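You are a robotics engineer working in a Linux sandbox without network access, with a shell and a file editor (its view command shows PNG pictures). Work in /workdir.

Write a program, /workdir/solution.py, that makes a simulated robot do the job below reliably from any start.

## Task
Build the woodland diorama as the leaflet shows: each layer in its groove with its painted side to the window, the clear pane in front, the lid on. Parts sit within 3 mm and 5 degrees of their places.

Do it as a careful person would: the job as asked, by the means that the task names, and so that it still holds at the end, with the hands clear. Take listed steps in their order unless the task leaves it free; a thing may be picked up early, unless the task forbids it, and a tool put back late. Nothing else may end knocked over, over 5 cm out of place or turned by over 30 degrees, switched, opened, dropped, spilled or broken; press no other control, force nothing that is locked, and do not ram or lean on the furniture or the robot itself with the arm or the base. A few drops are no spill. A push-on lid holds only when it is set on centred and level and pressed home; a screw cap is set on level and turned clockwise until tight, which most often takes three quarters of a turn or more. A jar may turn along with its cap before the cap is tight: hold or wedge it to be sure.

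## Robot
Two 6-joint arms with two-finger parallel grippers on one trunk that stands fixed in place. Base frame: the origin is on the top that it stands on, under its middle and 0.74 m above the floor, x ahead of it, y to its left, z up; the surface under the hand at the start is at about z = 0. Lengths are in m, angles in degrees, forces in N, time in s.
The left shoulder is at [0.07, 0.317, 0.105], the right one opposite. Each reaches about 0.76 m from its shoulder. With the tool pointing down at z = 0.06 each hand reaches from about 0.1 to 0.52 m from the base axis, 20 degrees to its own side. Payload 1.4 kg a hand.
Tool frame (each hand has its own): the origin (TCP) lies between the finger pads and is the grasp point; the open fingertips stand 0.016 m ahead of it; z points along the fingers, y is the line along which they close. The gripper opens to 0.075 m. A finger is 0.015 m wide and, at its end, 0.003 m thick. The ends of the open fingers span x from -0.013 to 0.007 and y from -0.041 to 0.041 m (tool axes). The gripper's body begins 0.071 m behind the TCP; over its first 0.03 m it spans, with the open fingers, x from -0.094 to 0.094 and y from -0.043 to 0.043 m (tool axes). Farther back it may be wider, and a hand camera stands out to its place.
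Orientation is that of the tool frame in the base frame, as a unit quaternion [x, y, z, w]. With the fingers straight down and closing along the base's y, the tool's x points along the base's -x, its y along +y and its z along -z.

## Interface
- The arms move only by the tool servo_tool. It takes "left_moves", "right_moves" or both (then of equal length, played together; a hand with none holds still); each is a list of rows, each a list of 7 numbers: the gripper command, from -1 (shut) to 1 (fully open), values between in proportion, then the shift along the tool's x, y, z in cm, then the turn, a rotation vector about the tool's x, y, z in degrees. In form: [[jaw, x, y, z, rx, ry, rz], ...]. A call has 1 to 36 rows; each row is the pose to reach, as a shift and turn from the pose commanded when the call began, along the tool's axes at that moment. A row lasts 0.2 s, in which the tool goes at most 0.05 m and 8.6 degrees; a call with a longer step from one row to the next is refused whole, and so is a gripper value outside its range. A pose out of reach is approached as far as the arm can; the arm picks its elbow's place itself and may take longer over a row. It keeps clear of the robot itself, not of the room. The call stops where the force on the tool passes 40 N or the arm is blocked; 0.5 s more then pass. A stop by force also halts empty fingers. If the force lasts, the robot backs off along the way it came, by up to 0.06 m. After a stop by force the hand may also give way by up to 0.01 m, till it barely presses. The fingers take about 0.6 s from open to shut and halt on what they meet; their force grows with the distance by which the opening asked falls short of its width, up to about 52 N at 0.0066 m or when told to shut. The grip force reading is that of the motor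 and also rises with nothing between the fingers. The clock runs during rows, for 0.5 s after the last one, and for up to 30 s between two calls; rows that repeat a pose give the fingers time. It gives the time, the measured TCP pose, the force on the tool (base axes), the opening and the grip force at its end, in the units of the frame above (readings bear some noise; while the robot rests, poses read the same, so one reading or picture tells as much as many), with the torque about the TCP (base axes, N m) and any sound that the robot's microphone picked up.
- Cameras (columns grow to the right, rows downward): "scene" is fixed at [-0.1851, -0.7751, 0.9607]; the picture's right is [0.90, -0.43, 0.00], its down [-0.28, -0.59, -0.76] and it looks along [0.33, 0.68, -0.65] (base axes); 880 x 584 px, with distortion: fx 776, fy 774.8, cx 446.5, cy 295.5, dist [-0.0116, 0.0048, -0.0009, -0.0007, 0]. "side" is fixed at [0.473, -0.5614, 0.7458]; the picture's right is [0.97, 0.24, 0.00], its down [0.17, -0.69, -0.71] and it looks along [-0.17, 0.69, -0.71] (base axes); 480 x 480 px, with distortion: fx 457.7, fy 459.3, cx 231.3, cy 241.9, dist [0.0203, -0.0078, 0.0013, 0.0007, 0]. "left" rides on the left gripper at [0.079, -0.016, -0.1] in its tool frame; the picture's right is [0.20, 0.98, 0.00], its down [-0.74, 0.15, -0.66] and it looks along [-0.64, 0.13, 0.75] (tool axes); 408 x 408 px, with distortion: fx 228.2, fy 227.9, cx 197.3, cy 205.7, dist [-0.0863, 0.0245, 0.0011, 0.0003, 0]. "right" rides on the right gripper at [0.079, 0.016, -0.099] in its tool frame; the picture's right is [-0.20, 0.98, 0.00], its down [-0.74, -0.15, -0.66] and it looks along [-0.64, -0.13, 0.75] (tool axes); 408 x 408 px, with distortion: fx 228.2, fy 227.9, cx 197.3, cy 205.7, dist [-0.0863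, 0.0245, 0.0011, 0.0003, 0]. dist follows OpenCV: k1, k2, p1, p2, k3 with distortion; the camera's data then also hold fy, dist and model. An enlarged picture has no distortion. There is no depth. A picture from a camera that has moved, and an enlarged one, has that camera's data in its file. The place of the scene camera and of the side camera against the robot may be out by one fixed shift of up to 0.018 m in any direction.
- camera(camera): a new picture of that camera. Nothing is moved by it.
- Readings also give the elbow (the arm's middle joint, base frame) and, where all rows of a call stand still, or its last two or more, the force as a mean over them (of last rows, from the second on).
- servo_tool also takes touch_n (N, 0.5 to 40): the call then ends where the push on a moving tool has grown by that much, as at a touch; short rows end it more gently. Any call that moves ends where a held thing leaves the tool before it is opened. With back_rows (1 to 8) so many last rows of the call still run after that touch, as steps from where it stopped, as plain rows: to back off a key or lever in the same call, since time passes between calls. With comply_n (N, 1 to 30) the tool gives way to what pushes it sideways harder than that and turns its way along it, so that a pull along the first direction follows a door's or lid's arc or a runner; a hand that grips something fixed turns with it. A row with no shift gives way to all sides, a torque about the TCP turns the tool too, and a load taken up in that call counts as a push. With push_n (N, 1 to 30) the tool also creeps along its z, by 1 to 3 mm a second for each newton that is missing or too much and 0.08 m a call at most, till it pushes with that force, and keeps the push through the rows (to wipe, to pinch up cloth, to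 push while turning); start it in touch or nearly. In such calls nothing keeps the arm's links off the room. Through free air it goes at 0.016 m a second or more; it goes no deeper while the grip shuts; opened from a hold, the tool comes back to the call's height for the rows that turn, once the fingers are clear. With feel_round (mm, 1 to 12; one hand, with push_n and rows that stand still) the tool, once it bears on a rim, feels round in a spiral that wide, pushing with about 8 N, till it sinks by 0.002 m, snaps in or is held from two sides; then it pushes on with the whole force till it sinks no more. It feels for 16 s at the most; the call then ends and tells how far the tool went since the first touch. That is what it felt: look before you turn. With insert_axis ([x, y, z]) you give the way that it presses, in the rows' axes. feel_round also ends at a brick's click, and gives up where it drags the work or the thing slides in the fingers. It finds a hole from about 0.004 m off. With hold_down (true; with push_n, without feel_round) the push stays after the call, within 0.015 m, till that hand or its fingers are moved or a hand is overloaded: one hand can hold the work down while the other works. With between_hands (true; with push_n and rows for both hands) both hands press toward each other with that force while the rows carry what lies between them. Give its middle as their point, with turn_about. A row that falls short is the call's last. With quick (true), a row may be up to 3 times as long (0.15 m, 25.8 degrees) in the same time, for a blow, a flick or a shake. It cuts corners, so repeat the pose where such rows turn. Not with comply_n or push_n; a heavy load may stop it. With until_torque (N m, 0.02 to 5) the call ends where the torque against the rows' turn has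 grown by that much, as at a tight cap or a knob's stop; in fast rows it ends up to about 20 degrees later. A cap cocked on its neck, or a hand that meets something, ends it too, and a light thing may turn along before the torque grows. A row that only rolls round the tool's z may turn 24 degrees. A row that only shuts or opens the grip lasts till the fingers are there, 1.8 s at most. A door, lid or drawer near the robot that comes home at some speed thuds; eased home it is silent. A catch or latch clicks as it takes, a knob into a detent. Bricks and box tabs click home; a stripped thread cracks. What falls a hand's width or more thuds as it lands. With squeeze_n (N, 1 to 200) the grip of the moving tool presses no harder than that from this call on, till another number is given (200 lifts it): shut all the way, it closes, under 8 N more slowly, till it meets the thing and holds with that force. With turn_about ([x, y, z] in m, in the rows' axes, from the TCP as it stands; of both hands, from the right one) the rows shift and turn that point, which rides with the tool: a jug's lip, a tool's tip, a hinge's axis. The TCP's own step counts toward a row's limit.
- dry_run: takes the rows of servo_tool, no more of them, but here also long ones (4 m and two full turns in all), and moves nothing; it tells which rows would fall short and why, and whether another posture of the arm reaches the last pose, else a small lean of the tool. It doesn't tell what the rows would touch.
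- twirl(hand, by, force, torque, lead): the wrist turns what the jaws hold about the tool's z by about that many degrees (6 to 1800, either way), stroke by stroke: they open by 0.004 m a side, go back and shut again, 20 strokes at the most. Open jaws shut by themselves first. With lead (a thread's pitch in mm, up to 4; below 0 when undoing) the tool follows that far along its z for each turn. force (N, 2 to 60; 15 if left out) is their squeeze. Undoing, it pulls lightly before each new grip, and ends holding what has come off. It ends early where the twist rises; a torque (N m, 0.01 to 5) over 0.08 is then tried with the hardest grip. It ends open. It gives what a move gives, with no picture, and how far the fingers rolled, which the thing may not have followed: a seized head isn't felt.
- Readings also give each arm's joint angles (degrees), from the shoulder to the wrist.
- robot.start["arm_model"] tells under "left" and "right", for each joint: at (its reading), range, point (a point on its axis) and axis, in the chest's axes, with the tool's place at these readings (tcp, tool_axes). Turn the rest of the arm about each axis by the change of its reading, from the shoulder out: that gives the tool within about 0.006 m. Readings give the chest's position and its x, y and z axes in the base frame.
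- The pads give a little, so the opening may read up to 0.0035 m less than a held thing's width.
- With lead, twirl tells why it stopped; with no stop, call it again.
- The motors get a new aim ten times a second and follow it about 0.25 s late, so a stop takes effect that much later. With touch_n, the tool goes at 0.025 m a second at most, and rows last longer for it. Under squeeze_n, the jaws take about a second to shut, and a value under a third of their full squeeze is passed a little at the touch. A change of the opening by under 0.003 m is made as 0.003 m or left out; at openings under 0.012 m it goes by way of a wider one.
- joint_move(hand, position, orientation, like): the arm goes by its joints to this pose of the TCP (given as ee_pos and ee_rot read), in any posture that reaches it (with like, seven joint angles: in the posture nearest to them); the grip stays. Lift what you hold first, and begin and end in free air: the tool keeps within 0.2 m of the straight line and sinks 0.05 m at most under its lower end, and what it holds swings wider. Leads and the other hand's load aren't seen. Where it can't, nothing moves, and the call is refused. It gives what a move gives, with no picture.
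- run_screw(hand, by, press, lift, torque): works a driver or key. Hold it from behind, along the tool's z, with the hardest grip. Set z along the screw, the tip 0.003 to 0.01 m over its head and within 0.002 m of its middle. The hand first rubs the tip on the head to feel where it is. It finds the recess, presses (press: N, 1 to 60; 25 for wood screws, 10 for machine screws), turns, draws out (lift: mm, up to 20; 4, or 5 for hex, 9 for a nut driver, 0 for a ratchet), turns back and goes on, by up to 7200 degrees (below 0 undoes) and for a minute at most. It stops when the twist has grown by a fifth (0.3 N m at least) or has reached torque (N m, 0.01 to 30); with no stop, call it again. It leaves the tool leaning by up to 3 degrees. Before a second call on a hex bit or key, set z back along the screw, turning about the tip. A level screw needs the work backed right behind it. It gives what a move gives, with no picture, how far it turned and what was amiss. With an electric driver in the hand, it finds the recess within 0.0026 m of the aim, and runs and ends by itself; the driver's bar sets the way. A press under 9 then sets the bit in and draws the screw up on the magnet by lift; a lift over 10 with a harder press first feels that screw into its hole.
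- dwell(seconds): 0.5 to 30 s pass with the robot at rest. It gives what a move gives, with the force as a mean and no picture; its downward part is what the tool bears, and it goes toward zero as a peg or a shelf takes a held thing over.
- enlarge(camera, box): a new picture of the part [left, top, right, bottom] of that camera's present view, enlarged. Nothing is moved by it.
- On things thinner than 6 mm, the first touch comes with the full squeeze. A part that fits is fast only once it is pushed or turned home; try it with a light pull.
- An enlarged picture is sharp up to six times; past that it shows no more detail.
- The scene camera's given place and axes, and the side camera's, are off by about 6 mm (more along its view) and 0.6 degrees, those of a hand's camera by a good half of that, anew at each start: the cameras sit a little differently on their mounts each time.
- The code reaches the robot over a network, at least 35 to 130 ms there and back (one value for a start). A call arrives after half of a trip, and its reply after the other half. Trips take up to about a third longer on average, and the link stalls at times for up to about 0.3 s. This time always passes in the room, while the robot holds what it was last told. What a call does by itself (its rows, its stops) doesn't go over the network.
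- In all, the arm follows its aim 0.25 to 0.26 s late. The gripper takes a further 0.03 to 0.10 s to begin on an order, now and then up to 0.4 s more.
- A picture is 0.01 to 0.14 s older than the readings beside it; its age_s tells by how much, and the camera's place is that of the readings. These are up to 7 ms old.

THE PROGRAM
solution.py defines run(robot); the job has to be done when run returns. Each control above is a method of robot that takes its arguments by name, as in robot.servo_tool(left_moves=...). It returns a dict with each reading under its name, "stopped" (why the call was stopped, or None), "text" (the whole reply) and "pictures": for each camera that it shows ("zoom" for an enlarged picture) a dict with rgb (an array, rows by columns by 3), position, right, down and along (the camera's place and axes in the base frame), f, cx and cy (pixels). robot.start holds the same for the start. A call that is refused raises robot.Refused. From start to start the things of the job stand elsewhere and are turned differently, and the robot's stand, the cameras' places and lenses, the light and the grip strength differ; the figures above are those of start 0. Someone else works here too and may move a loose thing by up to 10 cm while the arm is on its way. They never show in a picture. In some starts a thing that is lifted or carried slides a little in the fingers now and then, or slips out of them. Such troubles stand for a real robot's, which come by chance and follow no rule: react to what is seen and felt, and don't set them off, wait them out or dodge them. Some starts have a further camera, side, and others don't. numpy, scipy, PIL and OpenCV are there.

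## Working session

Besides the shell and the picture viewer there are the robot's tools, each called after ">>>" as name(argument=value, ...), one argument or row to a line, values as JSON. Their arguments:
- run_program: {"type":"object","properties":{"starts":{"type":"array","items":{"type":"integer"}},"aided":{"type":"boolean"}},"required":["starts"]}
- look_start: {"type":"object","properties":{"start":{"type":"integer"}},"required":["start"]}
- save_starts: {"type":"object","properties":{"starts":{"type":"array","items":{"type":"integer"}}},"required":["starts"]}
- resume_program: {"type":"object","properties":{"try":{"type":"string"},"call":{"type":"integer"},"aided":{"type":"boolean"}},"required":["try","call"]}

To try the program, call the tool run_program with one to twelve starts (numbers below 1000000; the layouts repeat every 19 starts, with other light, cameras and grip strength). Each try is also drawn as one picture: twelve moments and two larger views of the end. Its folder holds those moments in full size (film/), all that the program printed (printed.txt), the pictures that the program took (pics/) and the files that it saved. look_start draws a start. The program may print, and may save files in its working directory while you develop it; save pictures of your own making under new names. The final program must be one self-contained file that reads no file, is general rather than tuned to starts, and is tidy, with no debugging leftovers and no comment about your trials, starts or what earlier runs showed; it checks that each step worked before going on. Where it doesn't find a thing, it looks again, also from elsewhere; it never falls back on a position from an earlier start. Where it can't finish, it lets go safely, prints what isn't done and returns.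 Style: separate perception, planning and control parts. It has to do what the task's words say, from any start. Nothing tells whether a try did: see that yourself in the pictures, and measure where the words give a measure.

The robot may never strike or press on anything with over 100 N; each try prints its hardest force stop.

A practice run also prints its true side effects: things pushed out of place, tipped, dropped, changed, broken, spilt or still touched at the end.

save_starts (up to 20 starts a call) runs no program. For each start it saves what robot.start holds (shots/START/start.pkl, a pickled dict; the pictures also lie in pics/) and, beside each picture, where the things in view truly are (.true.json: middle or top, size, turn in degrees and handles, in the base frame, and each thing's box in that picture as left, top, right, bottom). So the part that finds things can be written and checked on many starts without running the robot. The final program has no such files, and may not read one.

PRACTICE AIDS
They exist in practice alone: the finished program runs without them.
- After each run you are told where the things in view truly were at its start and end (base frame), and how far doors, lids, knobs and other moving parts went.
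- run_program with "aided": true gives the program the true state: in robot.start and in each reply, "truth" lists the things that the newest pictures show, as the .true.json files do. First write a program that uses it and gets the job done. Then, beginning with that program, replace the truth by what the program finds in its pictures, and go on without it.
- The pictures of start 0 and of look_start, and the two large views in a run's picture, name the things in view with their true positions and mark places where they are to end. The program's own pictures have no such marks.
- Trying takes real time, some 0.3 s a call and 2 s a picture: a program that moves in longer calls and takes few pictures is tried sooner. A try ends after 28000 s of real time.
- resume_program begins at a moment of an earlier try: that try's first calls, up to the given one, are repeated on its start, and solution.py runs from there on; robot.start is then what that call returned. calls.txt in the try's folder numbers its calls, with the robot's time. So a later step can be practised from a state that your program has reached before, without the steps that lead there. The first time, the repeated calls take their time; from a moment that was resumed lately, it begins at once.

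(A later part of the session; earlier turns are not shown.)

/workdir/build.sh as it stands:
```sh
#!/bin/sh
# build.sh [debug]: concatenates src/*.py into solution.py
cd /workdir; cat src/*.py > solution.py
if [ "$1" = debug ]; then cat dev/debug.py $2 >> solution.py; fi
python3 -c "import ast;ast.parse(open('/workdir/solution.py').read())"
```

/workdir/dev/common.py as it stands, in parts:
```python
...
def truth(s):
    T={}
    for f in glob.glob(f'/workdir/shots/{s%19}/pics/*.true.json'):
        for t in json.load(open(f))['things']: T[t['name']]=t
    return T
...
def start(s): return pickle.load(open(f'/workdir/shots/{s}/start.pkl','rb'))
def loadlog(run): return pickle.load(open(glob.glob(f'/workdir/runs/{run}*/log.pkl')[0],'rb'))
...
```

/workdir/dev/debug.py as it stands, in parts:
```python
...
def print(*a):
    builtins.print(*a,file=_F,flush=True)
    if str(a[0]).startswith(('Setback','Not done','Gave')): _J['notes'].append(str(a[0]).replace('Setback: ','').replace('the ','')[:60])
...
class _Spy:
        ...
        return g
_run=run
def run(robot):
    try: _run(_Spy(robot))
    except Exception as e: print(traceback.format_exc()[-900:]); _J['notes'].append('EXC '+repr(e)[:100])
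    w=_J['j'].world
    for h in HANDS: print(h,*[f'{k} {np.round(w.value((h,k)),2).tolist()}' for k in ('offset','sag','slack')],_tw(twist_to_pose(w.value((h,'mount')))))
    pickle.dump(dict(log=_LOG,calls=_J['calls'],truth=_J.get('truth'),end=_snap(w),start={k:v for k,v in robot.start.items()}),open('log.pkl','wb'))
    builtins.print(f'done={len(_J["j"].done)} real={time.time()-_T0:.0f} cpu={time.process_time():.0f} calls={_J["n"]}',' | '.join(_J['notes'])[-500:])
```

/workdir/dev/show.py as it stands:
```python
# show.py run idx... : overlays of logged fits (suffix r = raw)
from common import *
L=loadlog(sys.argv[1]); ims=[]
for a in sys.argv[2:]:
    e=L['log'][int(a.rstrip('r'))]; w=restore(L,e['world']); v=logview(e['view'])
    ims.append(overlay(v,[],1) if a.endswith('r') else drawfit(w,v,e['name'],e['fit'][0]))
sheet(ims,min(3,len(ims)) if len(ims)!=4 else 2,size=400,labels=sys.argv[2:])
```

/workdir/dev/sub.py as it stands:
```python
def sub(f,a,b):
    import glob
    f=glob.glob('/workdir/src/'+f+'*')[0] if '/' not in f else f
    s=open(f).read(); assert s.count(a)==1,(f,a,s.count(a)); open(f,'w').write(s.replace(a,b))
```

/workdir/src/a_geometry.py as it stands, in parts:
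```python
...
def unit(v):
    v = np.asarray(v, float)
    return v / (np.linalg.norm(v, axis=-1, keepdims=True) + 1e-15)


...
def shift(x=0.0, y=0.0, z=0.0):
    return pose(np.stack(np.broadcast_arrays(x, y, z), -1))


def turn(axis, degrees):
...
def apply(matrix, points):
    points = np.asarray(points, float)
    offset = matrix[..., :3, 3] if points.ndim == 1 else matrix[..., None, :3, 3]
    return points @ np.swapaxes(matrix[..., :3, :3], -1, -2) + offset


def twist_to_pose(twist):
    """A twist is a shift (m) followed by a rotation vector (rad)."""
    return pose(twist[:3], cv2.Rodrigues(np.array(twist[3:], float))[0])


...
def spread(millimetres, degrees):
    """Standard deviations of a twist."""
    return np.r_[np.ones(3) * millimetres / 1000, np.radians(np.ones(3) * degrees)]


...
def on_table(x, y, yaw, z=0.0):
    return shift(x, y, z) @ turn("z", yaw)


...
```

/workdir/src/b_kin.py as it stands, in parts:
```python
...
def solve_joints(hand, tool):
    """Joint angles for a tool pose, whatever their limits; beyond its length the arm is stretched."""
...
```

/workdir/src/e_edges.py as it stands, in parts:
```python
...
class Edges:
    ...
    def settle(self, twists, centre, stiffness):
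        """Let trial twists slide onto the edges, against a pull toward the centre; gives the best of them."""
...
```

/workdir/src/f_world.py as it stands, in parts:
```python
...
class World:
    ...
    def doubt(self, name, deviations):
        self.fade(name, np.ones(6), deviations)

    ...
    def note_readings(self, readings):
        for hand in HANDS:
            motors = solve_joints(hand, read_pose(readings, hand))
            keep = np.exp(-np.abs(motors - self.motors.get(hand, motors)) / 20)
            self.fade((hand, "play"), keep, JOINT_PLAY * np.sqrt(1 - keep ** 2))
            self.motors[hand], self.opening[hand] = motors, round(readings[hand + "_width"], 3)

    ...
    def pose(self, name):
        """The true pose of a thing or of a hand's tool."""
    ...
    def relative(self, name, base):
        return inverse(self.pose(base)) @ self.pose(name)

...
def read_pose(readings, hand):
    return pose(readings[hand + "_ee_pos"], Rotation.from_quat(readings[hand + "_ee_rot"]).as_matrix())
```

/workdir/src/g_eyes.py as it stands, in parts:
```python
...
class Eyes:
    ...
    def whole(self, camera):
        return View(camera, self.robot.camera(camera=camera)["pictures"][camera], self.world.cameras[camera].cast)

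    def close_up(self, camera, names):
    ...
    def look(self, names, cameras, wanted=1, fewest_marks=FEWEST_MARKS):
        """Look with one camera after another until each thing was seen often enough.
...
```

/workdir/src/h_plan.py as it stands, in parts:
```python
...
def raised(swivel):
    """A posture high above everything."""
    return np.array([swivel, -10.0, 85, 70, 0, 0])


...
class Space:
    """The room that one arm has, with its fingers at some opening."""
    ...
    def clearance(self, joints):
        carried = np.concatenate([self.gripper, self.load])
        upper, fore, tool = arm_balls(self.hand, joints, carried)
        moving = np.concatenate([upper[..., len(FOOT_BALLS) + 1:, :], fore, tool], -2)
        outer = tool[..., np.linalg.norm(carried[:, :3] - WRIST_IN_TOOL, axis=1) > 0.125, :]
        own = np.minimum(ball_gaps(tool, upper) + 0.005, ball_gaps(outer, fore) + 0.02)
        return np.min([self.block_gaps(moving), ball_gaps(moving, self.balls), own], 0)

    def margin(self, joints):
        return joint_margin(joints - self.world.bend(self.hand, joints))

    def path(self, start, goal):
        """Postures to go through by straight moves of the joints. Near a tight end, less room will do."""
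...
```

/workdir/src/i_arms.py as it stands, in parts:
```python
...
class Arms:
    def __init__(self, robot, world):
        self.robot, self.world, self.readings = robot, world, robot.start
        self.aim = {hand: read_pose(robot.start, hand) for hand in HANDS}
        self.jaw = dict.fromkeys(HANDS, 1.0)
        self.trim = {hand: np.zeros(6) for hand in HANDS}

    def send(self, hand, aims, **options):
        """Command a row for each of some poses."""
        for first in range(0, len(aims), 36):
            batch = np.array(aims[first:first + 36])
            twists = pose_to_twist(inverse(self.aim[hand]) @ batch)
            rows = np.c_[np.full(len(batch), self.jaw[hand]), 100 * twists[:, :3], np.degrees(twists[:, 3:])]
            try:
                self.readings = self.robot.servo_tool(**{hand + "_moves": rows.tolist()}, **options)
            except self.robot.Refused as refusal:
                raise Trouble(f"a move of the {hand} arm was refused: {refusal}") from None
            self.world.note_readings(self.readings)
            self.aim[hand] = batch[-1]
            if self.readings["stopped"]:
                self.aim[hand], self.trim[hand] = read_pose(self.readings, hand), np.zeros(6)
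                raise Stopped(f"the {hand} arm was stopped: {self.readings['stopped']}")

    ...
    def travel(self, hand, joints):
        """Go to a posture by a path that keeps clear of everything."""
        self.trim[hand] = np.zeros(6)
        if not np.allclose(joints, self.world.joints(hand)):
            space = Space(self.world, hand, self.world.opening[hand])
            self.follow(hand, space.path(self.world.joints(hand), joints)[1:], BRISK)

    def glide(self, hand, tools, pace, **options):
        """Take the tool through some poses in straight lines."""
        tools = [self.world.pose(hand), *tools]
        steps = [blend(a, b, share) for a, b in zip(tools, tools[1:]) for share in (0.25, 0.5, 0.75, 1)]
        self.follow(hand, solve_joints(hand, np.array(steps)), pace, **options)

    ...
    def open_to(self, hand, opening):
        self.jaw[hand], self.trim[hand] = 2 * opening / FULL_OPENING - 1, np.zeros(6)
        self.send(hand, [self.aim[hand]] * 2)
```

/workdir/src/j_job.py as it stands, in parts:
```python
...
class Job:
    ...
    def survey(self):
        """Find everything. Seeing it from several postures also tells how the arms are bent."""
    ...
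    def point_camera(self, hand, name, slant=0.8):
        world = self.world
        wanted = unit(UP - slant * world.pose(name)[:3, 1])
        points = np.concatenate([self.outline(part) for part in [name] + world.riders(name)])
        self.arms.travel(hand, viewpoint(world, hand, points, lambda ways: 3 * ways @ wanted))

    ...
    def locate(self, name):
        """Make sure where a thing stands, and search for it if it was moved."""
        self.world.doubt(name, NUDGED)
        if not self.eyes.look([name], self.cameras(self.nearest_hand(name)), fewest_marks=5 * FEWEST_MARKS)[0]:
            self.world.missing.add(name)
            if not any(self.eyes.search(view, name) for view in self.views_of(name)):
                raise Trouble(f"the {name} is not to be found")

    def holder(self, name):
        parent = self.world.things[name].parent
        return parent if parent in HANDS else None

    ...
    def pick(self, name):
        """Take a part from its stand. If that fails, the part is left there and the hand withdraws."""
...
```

```bash
cd /workdir
grep -n "Setback" runs/014_start121/debug.txt | cut -c1-200; awk '/^pick \[.clear/,0' runs/014_start121/debug.txt | cut -c1-170 | head -70; ls runs/014_start121/film; python3 -c "
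import cv2;print(cv2.imread('runs/014_start121/film.png').shape, cv2.imread('runs/014_start121/film/00_0s.png').shape)"
```

```text
365:Setback: the right arm was stopped: stopped in row 10 (right hand): the held thing left the tool; the commanded pose is now the measured one.
503:Setback: this grip does not take the clear pane to its place.
512:Setback: the right arm was stopped: stopped in row 11 (right hand): the held thing left the tool; the commanded pose is now the measured one.
pick ['clear pane'] t=400.3 real=524 call=231
      call232 left rows13 lag [-0.1 -0.9  1.5  0.8  0.6 -1.3] strain 9.0 F [0.7, 0.6, -1.0] w 0.0136 
      call233 right rows2 lag [ 0.7  0.   0.   0.2 -0.1  0.2] strain 2.7 F [-0.3, 1.1, -0.3] w 0.0362 
      call234 right rows27 lag [ 0.1  0.3 -0.8  0.7 -0.5  0.4] strain 1.6 F [-0.8, 2.1, -0.9] w 0.0362 
    fit#200 right board 0.66 n344 c0.85/391 [ 1.3 -3.9 -2.1 -0.9 -0.1  0.2]
    fit#201 right clear pane 0.75 n112 c0.80/237 [ 0.1 -0.1  0.  -0.3  0.  -0.1]
      call236 right rows8 lag [ 0.3  0.3 -0.6  0.2 -0.3  0.4] strain 2.5 F [0.1, -1.3, 1.5] w 0.0362 
    fit#202 right board 0.69 n277 c0.70/348 [-1.2  0.1  0.4 -0.1  0.   0.3]
    fit#203 right clear pane 0.71 n110 c0.71/223 [ 0.   0.1  0.  -0.1  0.   0.2]
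      call238 right rows3 lag [ 0.3  0.3 -0.7  0.5 -0.4  0.5] strain 1.8 F [-0.7, 0.8, -0.9] w 0.0362 
  settled 1.3 in 1
      call239 right rows2 lag [ 0.2  0.2 -0.5  0.4 -0.2  0.3] strain 1.4 F [-0.8, 2.0, 0.9] w 0.0032 
  grip right pinch [48.9 -0.  87.1] z [0.09, 0.0, -1.0] w 0.0032 49.5
      call240 right rows11 lag [ 0.2  0.2 -0.8  0.9 -0.1 -0.1] strain 2.7 F [-0.1, 0.1, -2.0] w 0.0032 
      call241 right rows6 lag [ 0.1  0.1 -0.3  0.7 -0.2 -0.1] strain 1.9 F [0.0, 1.6, -1.8] w 0.0032 
hand_over ['clear pane'] t=422.4 real=542 call=241
      call242 left rows2 lag [-0.1 -0.7  1.6  0.8  0.6 -1.2] strain 9.7 F [0.1, 0.0, -0.4] w 0.0357 
      call243 left rows19 lag [ 0.7 -0.  -0.3  1.2  0.3  1.1] strain 6.8 F [0.7, 0.0, 1.4] w 0.0357 
      call244 right rows21 lag [-0.6  0.3 -0.7 -0.7  0.   0.1] strain 7.5 F [0.3, -0.2, 0.4] w 0.0032 
      call245 left rows22 lag [ 0.3 -0.7  1.2  0.4 -0.5  1.2] strain 6.8 F [0.2, -0.1, 1.5] w 0.0357 
    fit#204 right clear pane 0.72 n79 c0.68/189 [-0.2  0.1  1.4  0.   0.1 -0.2]
    fit#205 left clear pane 0.82 n158 c0.80/278 [ 5.2  1.1 -1.2 -0.1 -1.7  0. ]
    fit#206 scene clear pane 0.75 n31 c0.99/55 [0.5 0.4 0.1 0.1 0.1 0. ]
  off seat [-88.1 234.3 164.3  44.8 -12.4   6.4] in hand [ 4.6  0.   0.6  0.  -1.5  0.1]
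      call249 left rows9 lag [ 0.3 -0.4  1.4  0.7  0.3  0.7] strain 11.2 F [-2.2, 1.3, -0.8] w 0.0357 
    fit#207 right clear pane 0.74 n85 c0.70/194 [-1.1  0.1  0.7  0.   0.7  0. ]
    fit#208 left clear pane 0.70 n127 c0.54/284 [-0.9  0.9 -2.   0.2 -0.8  0. ]
  off seat [-89.3 235.  163.6  44.9 -12.5   6.3] in hand [ 3.   0.1  0.   0.1 -1.6  0.1]
      call252 left rows3 lag [ 0.3 -0.8  1.7  0.4 -0.1  0.9] strain 10.3 F [-0.1, 0.1, 1.0] w 0.0357 
      call253 left rows3 lag [ 0.5 -1.   1.8  0.1 -0.3  0.9] strain 9.1 F [1.5, -2.0, 0.3] w 0.0357 
      call254 left rows3 lag [ 0.6 -1.1  1.6 -0.2 -0.7  0.8] strain 7.3 F [0.9, -0.9, -0.4] w 0.0357 
      call255 left rows3 lag [ 0.5 -1.1  1.5 -0.3 -0.4  0.8] strain 6.8 F [0.8, -0.7, -0.1] w 0.0357 
  settled 3.2 in 4
      call256 left rows2 lag [ 0.7 -0.8  1.4 -0.1 -0.9  0.5] strain 7.5 F [1.8, -0.7, 0.3] w 0.0032 
  grip left pinch [-53.6   0.   84.9] z [0.98, -0.0, -0.18] w 0.0032 49.9
      call257 right rows2 lag [-0.3  0.  -0.5 -0.2 -0.1  0.1] strain 5.0 F [1.8, 0.1, 1.4] w 0.0362 
      call258 right rows8 lag [ 0.1 -0.1  0.   0.4 -0.6  0.4] strain 2.1 F [-0.2, -0.8, -0.8] w 0.0362 
      call259 right rows17 lag [-0.   0.1 -0.2  0.6  0.5 -0.7] strain 1.9 F [0.3, -0.4, -0.5] w 0.0362 
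hand_over ['clear pane'] t=456.1 real=580 call=259
      call260 right rows2 lag [-0.   0.1 -0.2  0.6  0.4 -0.6] strain 2.0 F [-0.2, 0.4, -0.1] w 0.0362 
      call261 right rows3 lag [ 0.3  0.  -0.4  0.7  0.1  0.2] strain 2.7 F [0.8, 0.5, 1.1] w 0.0362 
      call262 left rows11 lag [ 0.5 -0.6 -0.7  3.1 -0.6  2.2] strain 3.9 F [0.7, -0.8, -1.2] w 0.0032 
      call263 right rows27 lag [ 0.2  0.5 -0.6 -0.4  0.6 -0.5] strain 4.2 F [-1.3, -0.4, -1.4] w 0.0362 
    fit#209 left clear pane 0.76 n109 c0.52/234 [-2.9  0.1 -2.3 -0.1 -0.1 -0.1]
    fit#210 right clear pane 0.73 n127 c0.41/291 [ 2.1 -0.3  4.8  0.2  0.2 -0.1]
    fit#211 scene clear pane 0.79 n126 c0.95/278 [ 1.6 -1.3  1.2 -0.1  0.4 -0.1]
  off seat [-242.4  219.4  373.5   68.6  -11.8   -1.9] in hand [-0.2  0.3 -0.4 -0.1  0.6 -0.2]
      call267 right rows8 lag [ 0.3  0.5 -0.4 -0.5 -0.6  0.2] strain 3.6 F [0.2, -0.7, -0.5] w 0.0362 
    fit#212 left clear pane 0.72 n103 c0.53/212 [-1.   0.  -0.8  0.  -0.4  0. ]
    fit#213 right clear pane 0.69 n126 c0.44/280 [0.1 0.  0.2 0.  0.1 0. ]
  off seat [-243.2  220.1  373.3   68.6  -12.1   -2.1] in hand [-1.   0.3 -1.  -0.1  0.3 -0.3]
      call270 right rows3 lag [ 0.1  0.4 -0.4 -0.7 -0.4  0.2] strain 4.2 F [-0.9, -1.2, -0.4] w 0.0362 
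      call271 right rows3 lag [-0.2  0.3 -0.5 -0.3  0.   0.1] strain 3.1 F [1.2, -1.0, 1.6] w 0.0362 
  settled 1.3 in 2
      call272 right rows2 lag [-0.1  0.6 -0.8  0.   0.  -0.3] strain 3.6 F [0.7, 0.2, 2.3] w 0.0032 
  grip right pinch [51.9 -0.  86.3] z [-0.98, 0.0, -0.18] w 0.0032 50.2
      call273 left rows2 lag [ 0.7 -0.5 -0.6  2.6 -0.7  1.6] strain 3.8 F [1.1, 0.2, 0.9] w 0.0362 
      call274 left rows8 lag [ 1.1 -0.6  0.1  1.8 -1.3  1.1] strain 5.3 F [0.5, -0.8, 1.3] w 0.0362 
      call275 left rows26 lag [ 0.6 -0.2  0.2  1.   0.9  0.1] strain 7.6 F [-0.1, -0.3, -0.4] w 0.0362 
seat ['clear pane'] t=484.9 real=612 call=275
      call276 left rows21 lag [-0.2 -0.6  1.9 -0.7  0.8 -1. ] strain 6.2 F [0.4, 1.7, -1.1] w 0.0362 
Setback: this grip does not take the clear pane to its place.
take_stock ['clear pane'] t=489.9 real=618 call=276
locate ['case'] t=489.9 real=618 call=276
    fit#214 left case 0.73 n500 c0.85/2248 [ 0.3 -2.7  0.2 -0.3 -0.1 -0.3]
hand_over ['clear pane'] t=489.9 real=618 call=277
      call278 left rows2 lag [-0.2 -0.7  2.  -0.7  0.8 -1. ] strain 6.3 F [-0.3, 1.8, -0.5] w 0.0362 
      call279 left rows21 lag [ 1.2 -0.4  0.7  0.6 -0.2  1.6] strain 8.7 F [-2.0, -0.5, -2.0] w 0.0362 
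      call280 right rows13 lag [-0.3  0.2  0.8 -1.9  0.9  2.7] strain 1.4 F [-0.2, 0.5, 1.1] w 0.0 stopped in row 11 (right hand): the held thing left the tool; the comma
      TEXT heard: thud / stopped in row 11 (right hand): the held thing left the tool; the commanded pose is now the measured one
00_0s.png
01_30s.png
02_57s.png
03_80s.png
04_106s.png
05_133s.png
06_176s.png
07_220s.png
08_274s.png
09_324s.png
10_405s.png
11_499s.png
(1000, 1280, 3) (400, 640, 3)
```

```bash
cd /workdir && sed -n 352,395p runs/014_start121/debug.txt | cut -c1-190; python3 - <<'E'
import cv2,numpy as np
ims=[cv2.imread(f'runs/{r}/film.png')[600:] for r in ('014_start106','014_start107','014_start121')]
cv2.imwrite('v/a.png',np.vstack(ims))
E
```

```text
      call176 right rows20 lag [ 0.3  0.4 -0.7 -0.3 -0.6  0.7] strain 4.2 F [-0.1, -2.2, -1.4] w 0.0362 
    fit#169 right rack 0.65 n357 c0.59/398 [-5.3 -2.8 -0.5 -0.7  0.3  0.4]
    fit#170 right black layer 0.73 n73 c0.31/177 [ 0.5 -0.4  0.1 -0.5  0.1  0. ]
      call178 right rows8 lag [-0.1  0.   0.5 -0.9  0.3 -0. ] strain 2.4 F [-0.5, -0.7, 0.2] w 0.0362 
    fit#171 right rack 0.67 n340 c0.61/411 [ 0.1  0.  -0.2 -0.2  0.  -0.1]
    fit#172 right black layer 0.73 n74 c0.33/170 [-0.1  0.   0.2 -0.2  0.1 -0.1]
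  settled 0.6 in 0
      call180 right rows2 lag [-0.  -0.1  0.4 -0.8  0.3 -0.1] strain 1.8 F [-1.0, -3.1, 0.5] w 0.0032 
  grip right pinch [ 0.1 -0.  88.6] z [-0.42, 0.0, -0.91] w 0.0032 50.2
      call181 right rows10 lag [ 0.1 -0.2 -0.3  0.5  0.1  0.1] strain 2.8 F [0.4, -0.8, -0.9] w 0.0 stopped in row 10 (right hand): the held thing left the tool; the commanded pose is now th
      TEXT stopped in row 10 (right hand): the held thing left the tool; the commanded pose is now the measured one
      call182 right rows2 lag [ 0.   0.  -0.1  0.1  0.   0. ] strain 0.4 F [-0.1, 0.5, -1.3] w 0.036 
      call183 right rows6 lag [ 0.1 -0.1 -0.   0.4  0.1  0.2] strain 2.0 F [-0.8, -2.2, -2.3] w 0.036 
Setback: the right arm was stopped: stopped in row 10 (right hand): the held thing left the tool; the commanded pose is now the measured one.
take_stock ['black layer'] t=323.5 real=412 call=183
locate ['case'] t=323.5 real=412 call=183
    fit#173 left case 0.76 n567 c0.80/1932 [11.   1.  15.6 -0.3 -1.6  0.6]
locate ['rack'] t=323.5 real=413 call=184
    fit#174 right rack 0.58 n330 c0.60/411 [ 0.6  1.4 -0.1 -0.2  0.  -0.2]
pick ['black layer'] t=323.5 real=414 call=185
      call186 right rows2 lag [ 0.1 -0.1  0.   0.4  0.1  0.2] strain 2.1 F [-0.8, -1.8, -1.7] w 0.036 
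      call187 right rows3 lag [ 0.3 -0.2  0.  -0.3 -0.7  0.6] strain 1.7 F [-0.5, -0.4, -0.3] w 0.036 
    fit#175 right rack 0.59 n328 c0.57/414 [ 0.1  1.1  0.3 -0.1  0.1 -0.1]
    fit#176 right black layer 0.76 n71 c0.43/158 [ 0.8 -0.5  0.1 -2.8  0.1  0.1]
      call189 right rows9 lag [-0.   0.1  0.1 -0.5  0.3 -0.3] strain 1.9 F [-0.7, 1.5, 1.2] w 0.036 
    fit#177 right rack 0.71 n354 c0.62/393 [ 0.1 -1.9 -0.4 -0.3 -0.1  0.1]
    fit#178 right black layer 0.74 n74 c0.35/171 [-0.5 -0.4  0.2 -0.2  0.   0. ]
      call191 right rows3 lag [-0.2  0.1 -0.1 -0.3  0.6 -0.6] strain 1.7 F [-0.6, -0.7, -0.4] w 0.036 
  settled 1.0 in 1
      call192 right rows2 lag [-0.1  0.1 -0.1 -0.3  0.3 -0.4] strain 1.9 F [-1.2, -1.6, -0.6] w 0.0032 
  grip right pinch [ 0.2 -0.  87. ] z [-0.42, 0.0, -0.91] w 0.0032 49.7
      call193 right rows11 lag [-0.2  0.1 -0.2  0.6  0.   0. ] strain 1.9 F [0.2, -2.5, -2.0] w 0.0032 
      call194 right rows6 lag [ 0.   0.   0.2  0.2 -0.2  0.2] strain 1.9 F [-1.2, -1.9, -1.3] w 0.0032 
hand_over ['black layer'] t=337.4 real=427 call=194
      call195 left rows2 lag [ 0.2  0.   0.1  0.6  0.1 -0.5] strain 3.3 F [0.9, 0.3, -0.3] w 0.0362 
      call196 left rows26 lag [ 1.2  0.5 -0.7  0.   0.7  1.5] strain 10.1 F [0.3, -0.6, 1.1] w 0.0362 
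      call197 right rows13 lag [-0.   0.2 -0.3 -0.6 -0.6  0.3] strain 3.4 F [0.1, 0.5, 0.3] w 0.0032 
      call198 left rows26 lag [ 0.3 -0.2  0.4  1.4 -0.2  1.3] strain 5.3 F [-1.5, 1.3, -1.3] w 0.0362 
    fit#179 right black layer 0.79 n114 c0.42/128 [-0.9  0.3 -1.2 -0.1 -0.1 -0.1]
    fit#180 left black layer 0.78 n143 c0.90/187 [ 2.9 -1.2  2.9  0.9  0.1  0. ]
    fit#181 scene black layer 0.78 n53 c0.71/64 [0.9 0.8 0.4 0.8 0.  0. ]
  off seat [-168.3  115.7  208.9   42.5    0.6  -32.7] in hand [ 0.4  0.   2.2  0.5  0.5 -0.1]
      call202 left rows8 lag [ 0.5 -0.   0.2  0.8  0.4  0.2] strain 6.0 F [0.1, 0.3, -1.2] w 0.0362 
    fit#182 right black layer 0.77 n113 c0.46/124 [ 0.   0.  -0.4 -0.2 -0.2  0. ]
```

View /workdir/v/a.png

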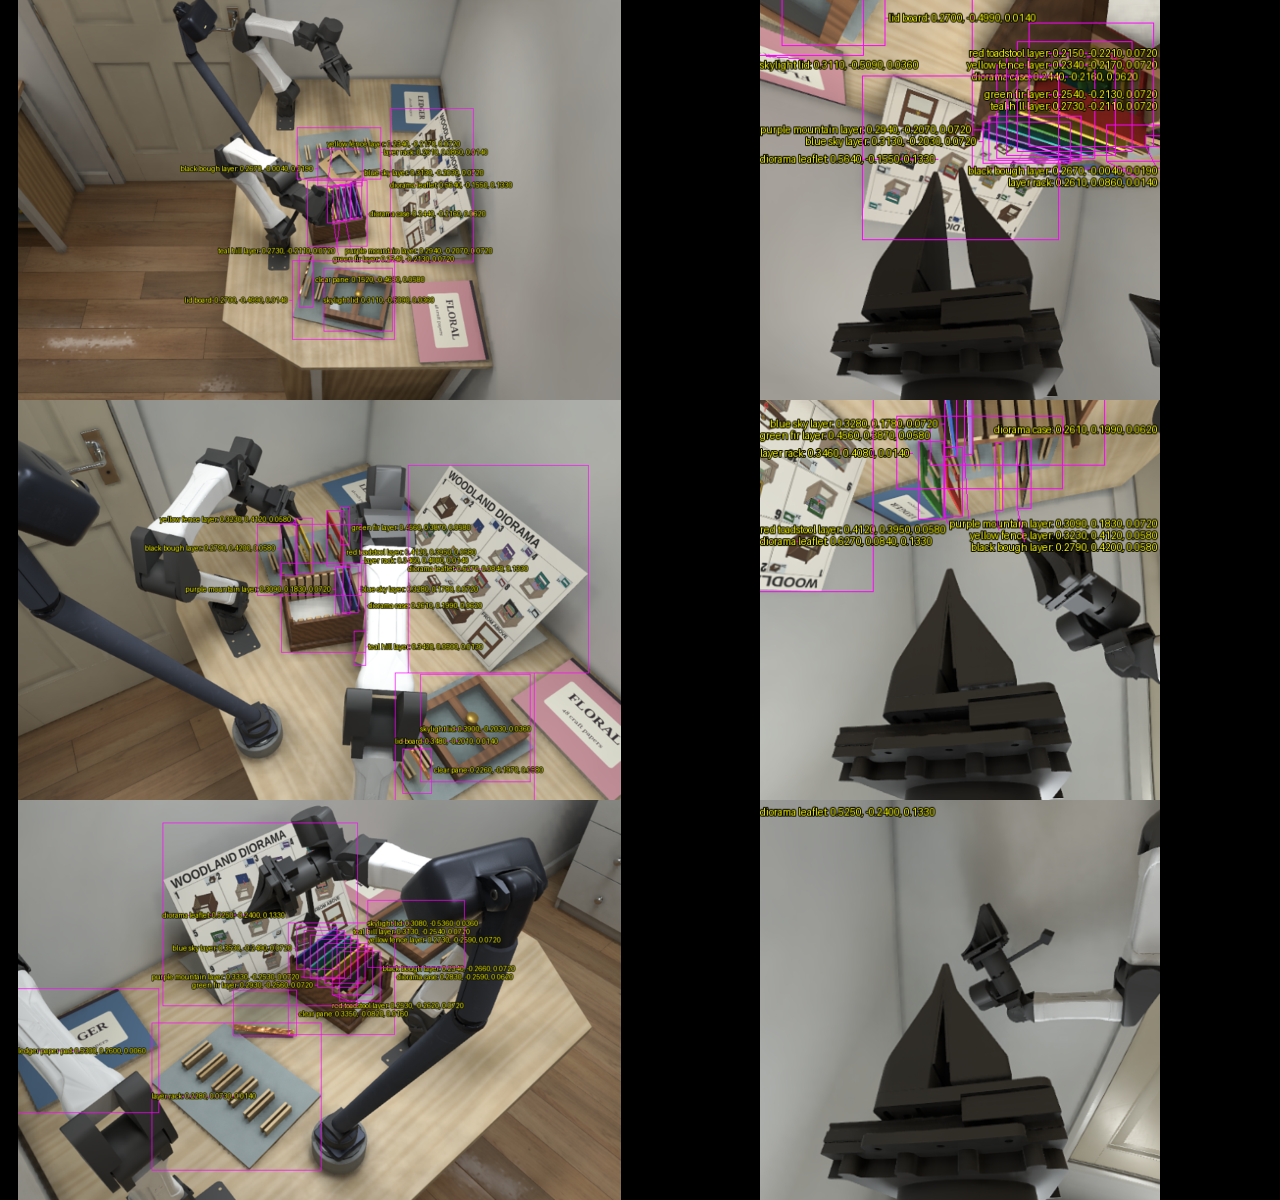

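```bash
cd /workdir/dev && export OMP_NUM_THREADS=1 && python3 - <<'E'
from common import *
L=loadlog('014_start121')
aim={h:read_pose(L['start'],h) for h in HANDS}; out=[]
for k,a,z,n in L['calls']:
    h='left' if 'left_moves' in k else 'right'; row=np.array(k[h+'_moves'][-1]); aim[h]=aim[h]@twist_to_pose(np.r_[row[1:4]/100,np.radians(row[4:])])
    if z['stopped']: aim={h:read_pose(z,h) for h in HANDS}
    if n>181 and h=='left': out.append((round(gap(aim[h],read_pose(z,h))[0]*1000,1),round(gap(a,read_pose(z,h))[0]*1000,1)))
print(np.array(out).T)
print(truth(4)['diorama case']); print(truth(0)['clear pane']); print(truth(0)['skylight lid'])
E
```

```text
[[ 0.4  6.2  2.6  3.1  0.6  2.3  2.2  1.9  1.4  2.8  3.4  7.7  8.   6.1  3.5  4.2  2.7  1.9  1.7  3.   2.5  2.3  2.9  3.8  2.4  1.6  4.7  5.2  2.8  4.5  3.2  1.7  3.
   2.3  2.2  3.3]
 [ 3.3 10.1  5.3  6.   7.6  9.4  9.3  8.7  8.3  7.8  7.2  4.6  5.4  5.9  6.8  6.2  9.   9.1 10.3  9.   9.7  6.8  6.8 11.2 10.3  9.1  7.3  6.8  7.5  3.9  3.8  5.3  7.6
   6.2  6.3  8.7]]
{'name': 'diorama case', 'centre': [0.396, -0.097, 0.082], 'size': [0.16, 0.184, 0.123], 'yaw': 99.0, 'tilt': 94, 'foot_top_z': [-0.007, 0.171]}
{'name': 'clear pane', 'centre': [0.218, -0.185, 0.058], 'size': [0.13, 0.004, 0.1], 'yaw': -106.0, 'tilt': 0, 'foot_top_z': [0.008, 0.108]}
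{'name': 'skylight lid', 'centre': [0.375, -0.229, 0.036], 'size': [0.158, 0.182, 0.055], 'yaw': -106.0, 'tilt': 0, 'foot_top_z': [0.008, 0.063]}
```

```bash
cd /workdir && python3 - <<'E'
import sys; sys.path.insert(0,'dev')
from sub import sub
sub('i_','''        self.aim = {hand: read_pose(robot.start, hand) for hand in HANDS}
        self.jaw = dict.fromkeys(HANDS, 1.0)
        self.trim = {hand: np.zeros(6) for hand in HANDS}
''','''        self.jaw = dict.fromkeys(HANDS, 1.0)
        self.aim_at_readings()

    def aim_at_readings(self):
        """At the start and after a stop, both arms are commanded to where they are."""
        self.aim = {hand: read_pose(self.readings, hand) for hand in HANDS}
        self.trim = {hand: np.zeros(6) for hand in HANDS}
''')
sub('i_','''                self.aim[hand], self.trim[hand] = read_pose(self.readings, hand), np.zeros(6)
''','''                self.aim_at_readings()
''')
sub('dev/debug.py','''_run=run
def run(robot):
    try: _run(_Spy(robot))
''','''_run=run
def _revive(robot,name):
    """A Job in the state in which an earlier try ended."""
    import glob
    L=pickle.load(open(glob.glob(f'/workdir/runs/{name}/log.pkl')[0],'rb')); now=robot.start
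    robot.start=L['start']; j=Job(robot); w=j.world; s=L['end']; _J['start']=L['start']
    w.mean=s['mean'].copy(); w.cov=s['cov'].astype(float); w.places=dict(s['places']); w.things={k:Thing(*v) for k,v in s['things'].items()}; w.motors=dict(s['motors']); w.opening=dict(s['opening']); w.missing=set(s['missing'])
    a=j.arms
    if 'arms' in L: a.aim,a.jaw=L['arms']
    else:
        for k,_,z,n in L['calls']:
            h='left' if 'left_moves' in k else 'right'; row=np.array(k[h+'_moves'][-1]); a.aim[h]=a.aim[h]@twist_to_pose(np.r_[row[1:4]/100,np.radians(row[4:])]); a.jaw[h]=row[0]
            if z['stopped']: a.aim={h:read_pose(z,h) for h in HANDS}
    a.readings=now if 'left_ee_pos' in now else L['calls'][-1][2]; w.note_readings(a.readings)
    j.done=[n for n in SEATS if w.things.get(n) and w.things[n].parent=='case']
    return j
def run(robot):
    try: _run(_Spy(robot))
''')
sub('dev/debug.py',"start={k:v for k,v in robot.start.items()})","arms=(_J['j'].arms.aim,_J['j'].arms.jaw),start=_J.get('start') or dict(robot.start))")
E
cat > dev/x1.py <<'E'
# lay a layer flat on the table
def _run(robot):
    j=Job(robot); j.survey(); w,a=j.world,j.arms
    n='teal layer'; j.pick(n); h=j.holder(n); tool=w.relative(h,n)
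    P=on_table(0.25,-0.005,-90,0.006)@turn('x',25)
    a.travel(OTHER[h],raised(SIDE[OTHER[h]]*20))
    sp=Space(w,h,0.004)
    best=max(((min(sp.margin(solve_joints(h,shift(z=[0,.03])@Q@tool)).min(),10)+100*min(sp.clearance(solve_joints(h,shift(z=.03)@Q@tool)),.02),x,yaw) for x in (.2,.23,.26) for yaw in range(-180,180,15) for Q in [on_table(x,-0.005,yaw,0.006)@shift(y=.05)@turn('x',25)]))
    print(best); P=on_table(best[1],-0.005,best[2],0.006)@shift(y=.05)@turn('x',25)
    a.travel(h,solve_joints(h,shift(z=.03)@P@tool)); a.glide(h,[P@tool],GENTLE); a.open_to(h,.036)
    a.glide(h,[P@tool@shift(z=-.04)],CAREFUL)
    w.put(n,None,shift(z=-.004)@P@turn('x',65),spread((15,.3,15),(.2,8,.2)))
    j.point_camera(h,n,0); j.eyes.look([n],[h],1); j.eyes.look([n],[h,'scene'],2)
    a.open_to(h,.06)
E
./build.sh debug dev/x1.py
```

```text
(no output)
```

>>> run_program(
  starts=[16],
  aided=true,
)

```text
start 16: the program ran to its end; ended at 86 s after 37 calls; force stops 0; side effects: none; picture: runs/015_start16/film.png
truly, at the start (base frame, m): diorama case middle [0.385, 0.128, 0.062], turned -99.0 degrees; blue sky layer middle [0.343, 0.41, 0.058], turned -81.0 degrees; purple mountain layer middle [0.21, 0.388, 0.058], turned -81.0 degrees; teal hill layer middle [0.278, -0.204, 0.058], turned -87.0 degrees; green fir layer middle [0.432, 0.424, 0.058], turned -81.0 degrees; yellow fence layer middle [0.299, 0.403, 0.058], turned -81.0 degrees; red toadstool layer middle [0.387, 0.417, 0.058], turned -81.0 degrees; black bough layer middle [0.254, 0.396, 0.058], turned -81.0 degrees; clear pane middle [0.236, -0.206, 0.058], turned -87.0 degrees; skylight lid middle [0.4, -0.197, 0.036], turned -87.0 degrees; lid board middle [0.358,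 -0.2, 0.014], turned -87.0 degrees; floral paper pad middle [0.63, -0.325, 0.006], turned -88.0 degrees; layer rack middle [0.321, 0.406, 0.014], turned -81.0 degrees; door lever middle [-0.111, 0.772, 0.281], turned to -0.0 degrees (shut 0.0, open 40.0); diorama leaflet middle [0.624, 0.049, 0.133], turned -88.0 degrees
truly, at the end (base frame, m): diorama case middle [0.322, 0.094, 0.062], turned -95.0 degrees; blue sky layer middle [0.343, 0.41, 0.058], turned -81.0 degrees; purple mountain layer middle [0.21, 0.388, 0.058], turned -81.0 degrees; teal hill layer middle [0.209, -0.036, 0.002], turned -179.0 degrees; green fir layer middle [0.432, 0.424, 0.058], turned -81.0 degrees; yellow fence layer middle [0.299, 0.403, 0.058], turned -81.0 degrees; red toadstool layer middle [0.387, 0.417, 0.058], turned -81.0 degrees; black bough layer middle [0.254, 0.396, 0.058], turned -81.0 degrees; clear pane middle [0.234, -0.206, 0.058], turned -87.0 degrees; skylight lid middle [0.398, -0.198, 0.036], turned -87.0 degrees; lid board middle [0.356, -0.2, 0.014], turned -87.0 degrees; floral paper pad middle [0.63, -0.325, 0.006], turned -88.0 degrees
truly, parts that move: door lever turns from 0 (shut) to 40 (open) degrees: -0 at the start, -0 to -0 on the way, -0 at the end
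done=0 real=106 cpu=21 calls=37
```

```bash
cd /workdir && tail -32 runs/015_start16/debug.txt | cut -c1-170; cd dev; python3 show.py 015_start16 -1r -1 -2 -3
```

```text
   green layer rack [  0.  112.5   8.    0.    0.    0. ]
   clear pane board [   0. -122.    8.    0.    0.    0.]
   teal layer board [  0. -80.   8.   0.   0.   0.]
pick ['teal layer'] t=30.9 real=43 call=16
      call17 right rows10 lag [ 0.7 -0.   0.  -0.3 -1.1  0.9] strain 2.1 F [0.3, 0.1, 1.5] w 0.0749 
      call18 left rows2 lag [-0.2 -0.3 -0.1 -0.4  0.4 -0.6] strain 2.5 F [0.3, 1.1, -1.3] w 0.036 
      call19 left rows26 lag [-0.   0.2 -0.1 -0.4  0.2  0.5] strain 1.9 F [0.4, -1.3, 1.4] w 0.036 
    fit#52 left board 0.74 n421 c0.90/630 [ 2.9  0.8 -0.7 -0.1 -0.6 -0.1]
    fit#53 left teal layer 0.80 n143 c0.83/206 [-0.8 -0.5 -0.2 -0.4  0.   0.1]
      call21 left rows8 lag [ 0.1  0.3 -0.2 -0.8 -0.2  0.1] strain 3.5 F [-0.8, 3.4, -0.3] w 0.036 
    fit#54 left board 0.63 n484 c0.68/711 [-0.8  0.7  0.3 -0.1 -0.3  0.1]
    fit#55 left teal layer 0.78 n146 c0.79/220 [-0.6  0.2 -0.2 -0.4 -0.1  0.2]
      call23 left rows3 lag [ 0.1  0.2 -0.2 -0.7 -0.4  0.1] strain 3.1 F [0.5, -1.9, 0.3] w 0.036 
  settled 1.1 in 1
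      call24 left rows2 lag [ 0.1  0.1 -0.2 -0.2 -0.8 -0.1] strain 1.8 F [1.6, -0.4, 1.4] w 0.0032 
  grip left pinch [-0.1 -0.  86.9] z [0.7, 0.0, -0.71] w 0.0032 49.6
      call25 left rows11 lag [ 0.1 -0.  -0.4  0.7 -0.4 -0.1] strain 2.1 F [0.1, 2.2, -1.6] w 0.0029 
      call26 left rows11 lag [-0.1  0.8 -1.3  1.1 -0.2 -0.2] strain 2.3 F [-1.7, 3.1, -2.8] w 0.0029 
      call27 right rows36 lag [ 0.1 -0.4  0.5  0.8  0.4 -1.5] strain 6.0 F [0.7, 0.0, 1.3] w 0.0749 
      call28 right rows14 lag [-0.2 -0.3  0.2  0.3  0.7 -0.6] strain 2.4 F [0.3, -0.7, -1.1] w 0.0749 
(np.float64(10.976380732655524), 0.2, -150)
      call29 left rows18 lag [ 0.1  0.3 -0.4  0.3 -0.5  0.7] strain 1.9 F [-1.4, 1.4, -0.5] w 0.0029 
      call30 left rows10 lag [-0.   0.5 -0.  -1.3  1.8  0.9] strain 8.2 F [-2.2, 1.5, 10.9] w 0.0032 
      call31 left rows2 lag [ 0.   0.2  0.  -2.   1.6  0.8] strain 9.2 F [-2.7, 3.5, 5.8] w 0.036 
      call32 left rows7 lag [ 0.2 -0.  -0.3  0.   1.1  0.9] strain 4.5 F [-2.4, -0.3, -0.8] w 0.036 
      call33 left rows19 lag [ 0.   0.   0.1  0.1  0.7 -0.2] strain 2.1 F [1.0, 1.9, -0.7] w 0.036 
    fit#56 left teal layer 0.58 n165 c0.87/175 [ 21.3  -0.8 -17.2  -0.1 -27.2   0.3]
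    fit#57 left teal layer 0.55 n181 c0.86/189 [ 0.  -0.1 -0.1 -0.1  0.   0. ]
    fit#58 scene teal layer 0.48 n49 c0.51/60 [ 5.4 -0.1 -7.1  0.1 -0.2  0. ]
      call37 left rows2 lag [-0.   0.1 -0.   0.2  0.7 -0.3] strain 1.8 F [-0.6, 0.1, 0.6] w 0.0601 
left offset [2.39, -0.07, 1.06, 1.34, 0.04, 1.02] sag [0.0, 0.01, 0.05, 0.32, -0.32, -0.0] slack [0.0, -0.0, 0.01, 0.05, -0.14, -0.04] [-4.1  1.4  4.3  0.2 -0.4 -0.1]
right offset [0.18, -0.0, -0.7, -0.54, -0.27, 0.66] sag [0.0, 0.04, 0.02, 0.14, -0.05, 0.0] slack [0.0, -0.0, -0.01, -0.02, -0.01, 0.04] [-0.4 -1.6 -3.2 -0.1  0.1  0.1]
```

View /workdir/v/a.png

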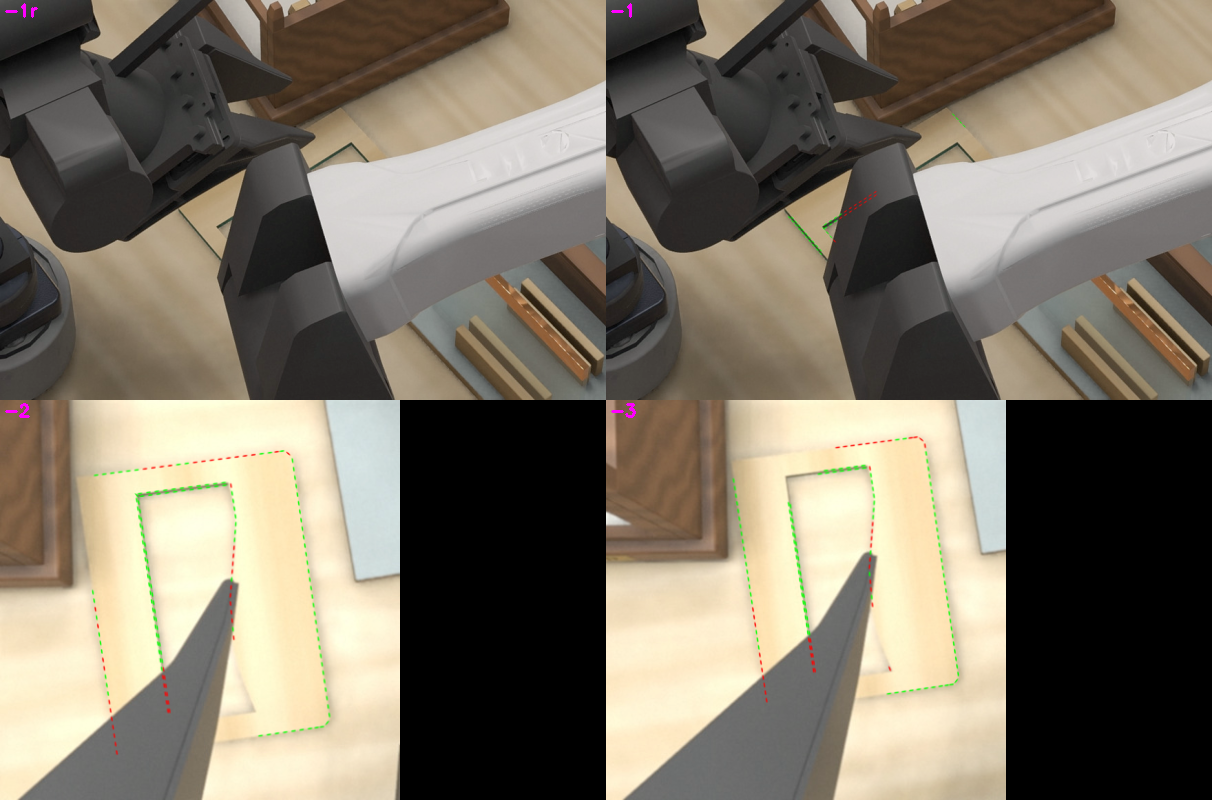

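```bash
cd /workdir && cat > dev/xlib.py <<'E'
def best_tool(w,h,tools,opening,without):
    sp=Space(w,h,opening,without); best=None
    for T in tools:
        q=solve_joints(h,shift(z=[.008,.04])@T); m=min(sp.margin(q).min(),15)+1000*min(sp.clearance(q).min(),.005)
        if best is None or m>best[0]: best=(m,T)
    print('best tool',best[0]); return best[1]
def down(p,yaw,tilt=0): return pose(p)@turn('z',yaw)@turn('y',180+tilt)@shift(z=-FINGERTIP)
_shots=[]
def shot(j,cam,n=None):
    v=j.eyes.close_up(cam,[n]) if n else j.eyes.whole(cam); _shots.append(cv2.resize(v.rgb,(int(v.rgb.shape[1]*300/v.rgb.shape[0]),300),interpolation=cv2.INTER_AREA))
    W=max(s.shape[1] for s in _shots); ims=[np.pad(s,((0,0),(0,W-s.shape[1]),(0,0))) for s in _shots]; c=4 if W<350 else 3; ims+=[ims[0]*0]*(-len(ims)%c)
    cv2.imwrite('/workdir/v/x.png',np.vstack([np.hstack(ims[i:i+c]) for i in range(0,len(ims),c)])[:,:,::-1]); cv2.imwrite('x.png',np.vstack([np.hstack(ims[i:i+c]) for i in range(0,len(ims),c)])[:,:,::-1])
E
cat > dev/x2.py <<'E'
def _run(robot):
    j=_revive(robot,'015_start16'); w,a=j.world,j.arms; n='teal layer'; h='left'
    j.locate('case')
    P=w.pose(n); c=apply(P,(-.065,0,0)); b=unit(P[:3,:3]@[1,0,1]); p=c+.02*b; p[2]=0; yaw=np.degrees(np.arctan2(b[1],b[0]))
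    T=best_tool(w,h,[down(p,yaw+f) for f in (0,180)],.06,[n])
    a.travel(h,solve_joints(h,shift(z=.03)@T)); j.eyes.look([n],[h]); a.settle(h,shift(z=.03)@T)
    a.glide(h,[shift(z=-.003)@T],GENTLE); print('tip',apply(w.pose(h),(0,0,FINGERTIP))*1000); shot(j,h)
    a.jaw[h]=-1; a.send(h,[a.aim[h]]*6,squeeze_n=6); shot(j,h)
    try: a.glide(h,[shift(z=.03)@T],GENTLE)
    except Trouble as t: print(t)
    shot(j,h)
    a.open_to(h,.05); w.doubt(n,spread((10,0,10),(0,6,0))); j.point_camera(h,n,.5); j.eyes.look([n],[h]);  j.eyes.look([n],[h]); shot(j,h)
    P=w.pose(n); p=apply(P,(-.0595,0,.052)); p[2]=0; b=P[:3,2]; yaw=np.degrees(np.arctan2(b[1],b[0]))
    a.open_to(h,.036)
    T=best_tool(w,h,[down(p,yaw+f) for f in (0,180)],.036,[n])
    a.travel(h,solve_joints(h,shift(z=.03)@T)); a.settle(h,shift(z=.03)@T)
    a.glide(h,[shift(z=-.003)@T],GENTLE); print('tip',apply(w.pose(h),(0,0,FINGERTIP))*1000); shot(j,h)
    a.jaw[h]=-1; a.send(h,[a.aim[h]]*6,squeeze_n=15); shot(j,h)
    try: a.glide(h,[shift(z=.03)@T],GENTLE)
    except Trouble as t: print(t)
    shot(j,h); 
E
./build.sh debug "dev/xlib.py dev/x2.py"
```

```text
(no output)
```

>>> resume_program(
  try="015_start16",
  call=37,
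)

```text
start 16: the program ran to its end; ended at 130 s after 25 calls; force stops 0; side effects: dio hill is still touched; picture: runs/016_start16/film.png
truly, at the start (base frame, m): diorama case middle [0.385, 0.128, 0.062], turned -99.0 degrees; blue sky layer middle [0.343, 0.41, 0.058], turned -81.0 degrees; purple mountain layer middle [0.21, 0.388, 0.058], turned -81.0 degrees; teal hill layer middle [0.278, -0.204, 0.058], turned -87.0 degrees; green fir layer middle [0.432, 0.424, 0.058], turned -81.0 degrees; yellow fence layer middle [0.299, 0.403, 0.058], turned -81.0 degrees; red toadstool layer middle [0.387, 0.417, 0.058], turned -81.0 degrees; black bough layer middle [0.254, 0.396, 0.058], turned -81.0 degrees; clear pane middle [0.236, -0.206, 0.058], turned -87.0 degrees; skylight lid middle [0.4, -0.197, 0.036], turned -87.0 degrees; lid board middle [0.358, -0.2, 0.014], turned -87.0 degrees; floral paper pad middle [0.63, -0.325, 0.006], turned -88.0 degrees; layer rack middle [0.321, 0.406, 0.014], turned -81.0 degrees; door lever middle [-0.111, 0.772, 0.281], turned to -0.0 degrees (shut 0.0, open 40.0); diorama leaflet middle [0.624, 0.049, 0.133], turned -88.0 degrees
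truly, at the end (base frame, m): diorama case middle [0.323, 0.098, 0.062], turned -97.0 degrees; blue sky layer middle [0.343, 0.41, 0.058], turned -81.0 degrees; purple mountain layer middle [0.21, 0.388, 0.058], turned -81.0 degrees; teal hill layer middle [0.201, -0.02, 0.031], turned 175.0 degrees; green fir layer middle [0.432, 0.424, 0.058], turned -81.0 degrees; yellow fence layer middle [0.299, 0.403, 0.058], turned -81.0 degrees; red toadstool layer middle [0.387, 0.417, 0.058], turned -81.0 degrees; black bough layer middle [0.254, 0.396, 0.058], turned -81.0 degrees; clear pane middle [0.234, -0.206, 0.058], turned -87.0 degrees; skylight lid middle [0.398, -0.198, 0.036], turned -87.0 degrees; lid board middle [0.356, -0.2, 0.014], turned -87.0 degrees; diorama leaflet middle [0.624, 0.049, 0.133], turned -88.0 degrees; floral paper pad middle [0.63, -0.325, 0.006], turned -88.0 degrees; layer rack middle [0.321, 0.406, 0.014], turned -81.0 degrees
truly, parts that move: door lever turns from 0 (shut) to 40 (open) degrees: -0 at the start, -0 to -0 on the way, -0 at the end
done=0 real=116 cpu=2 calls=25
```

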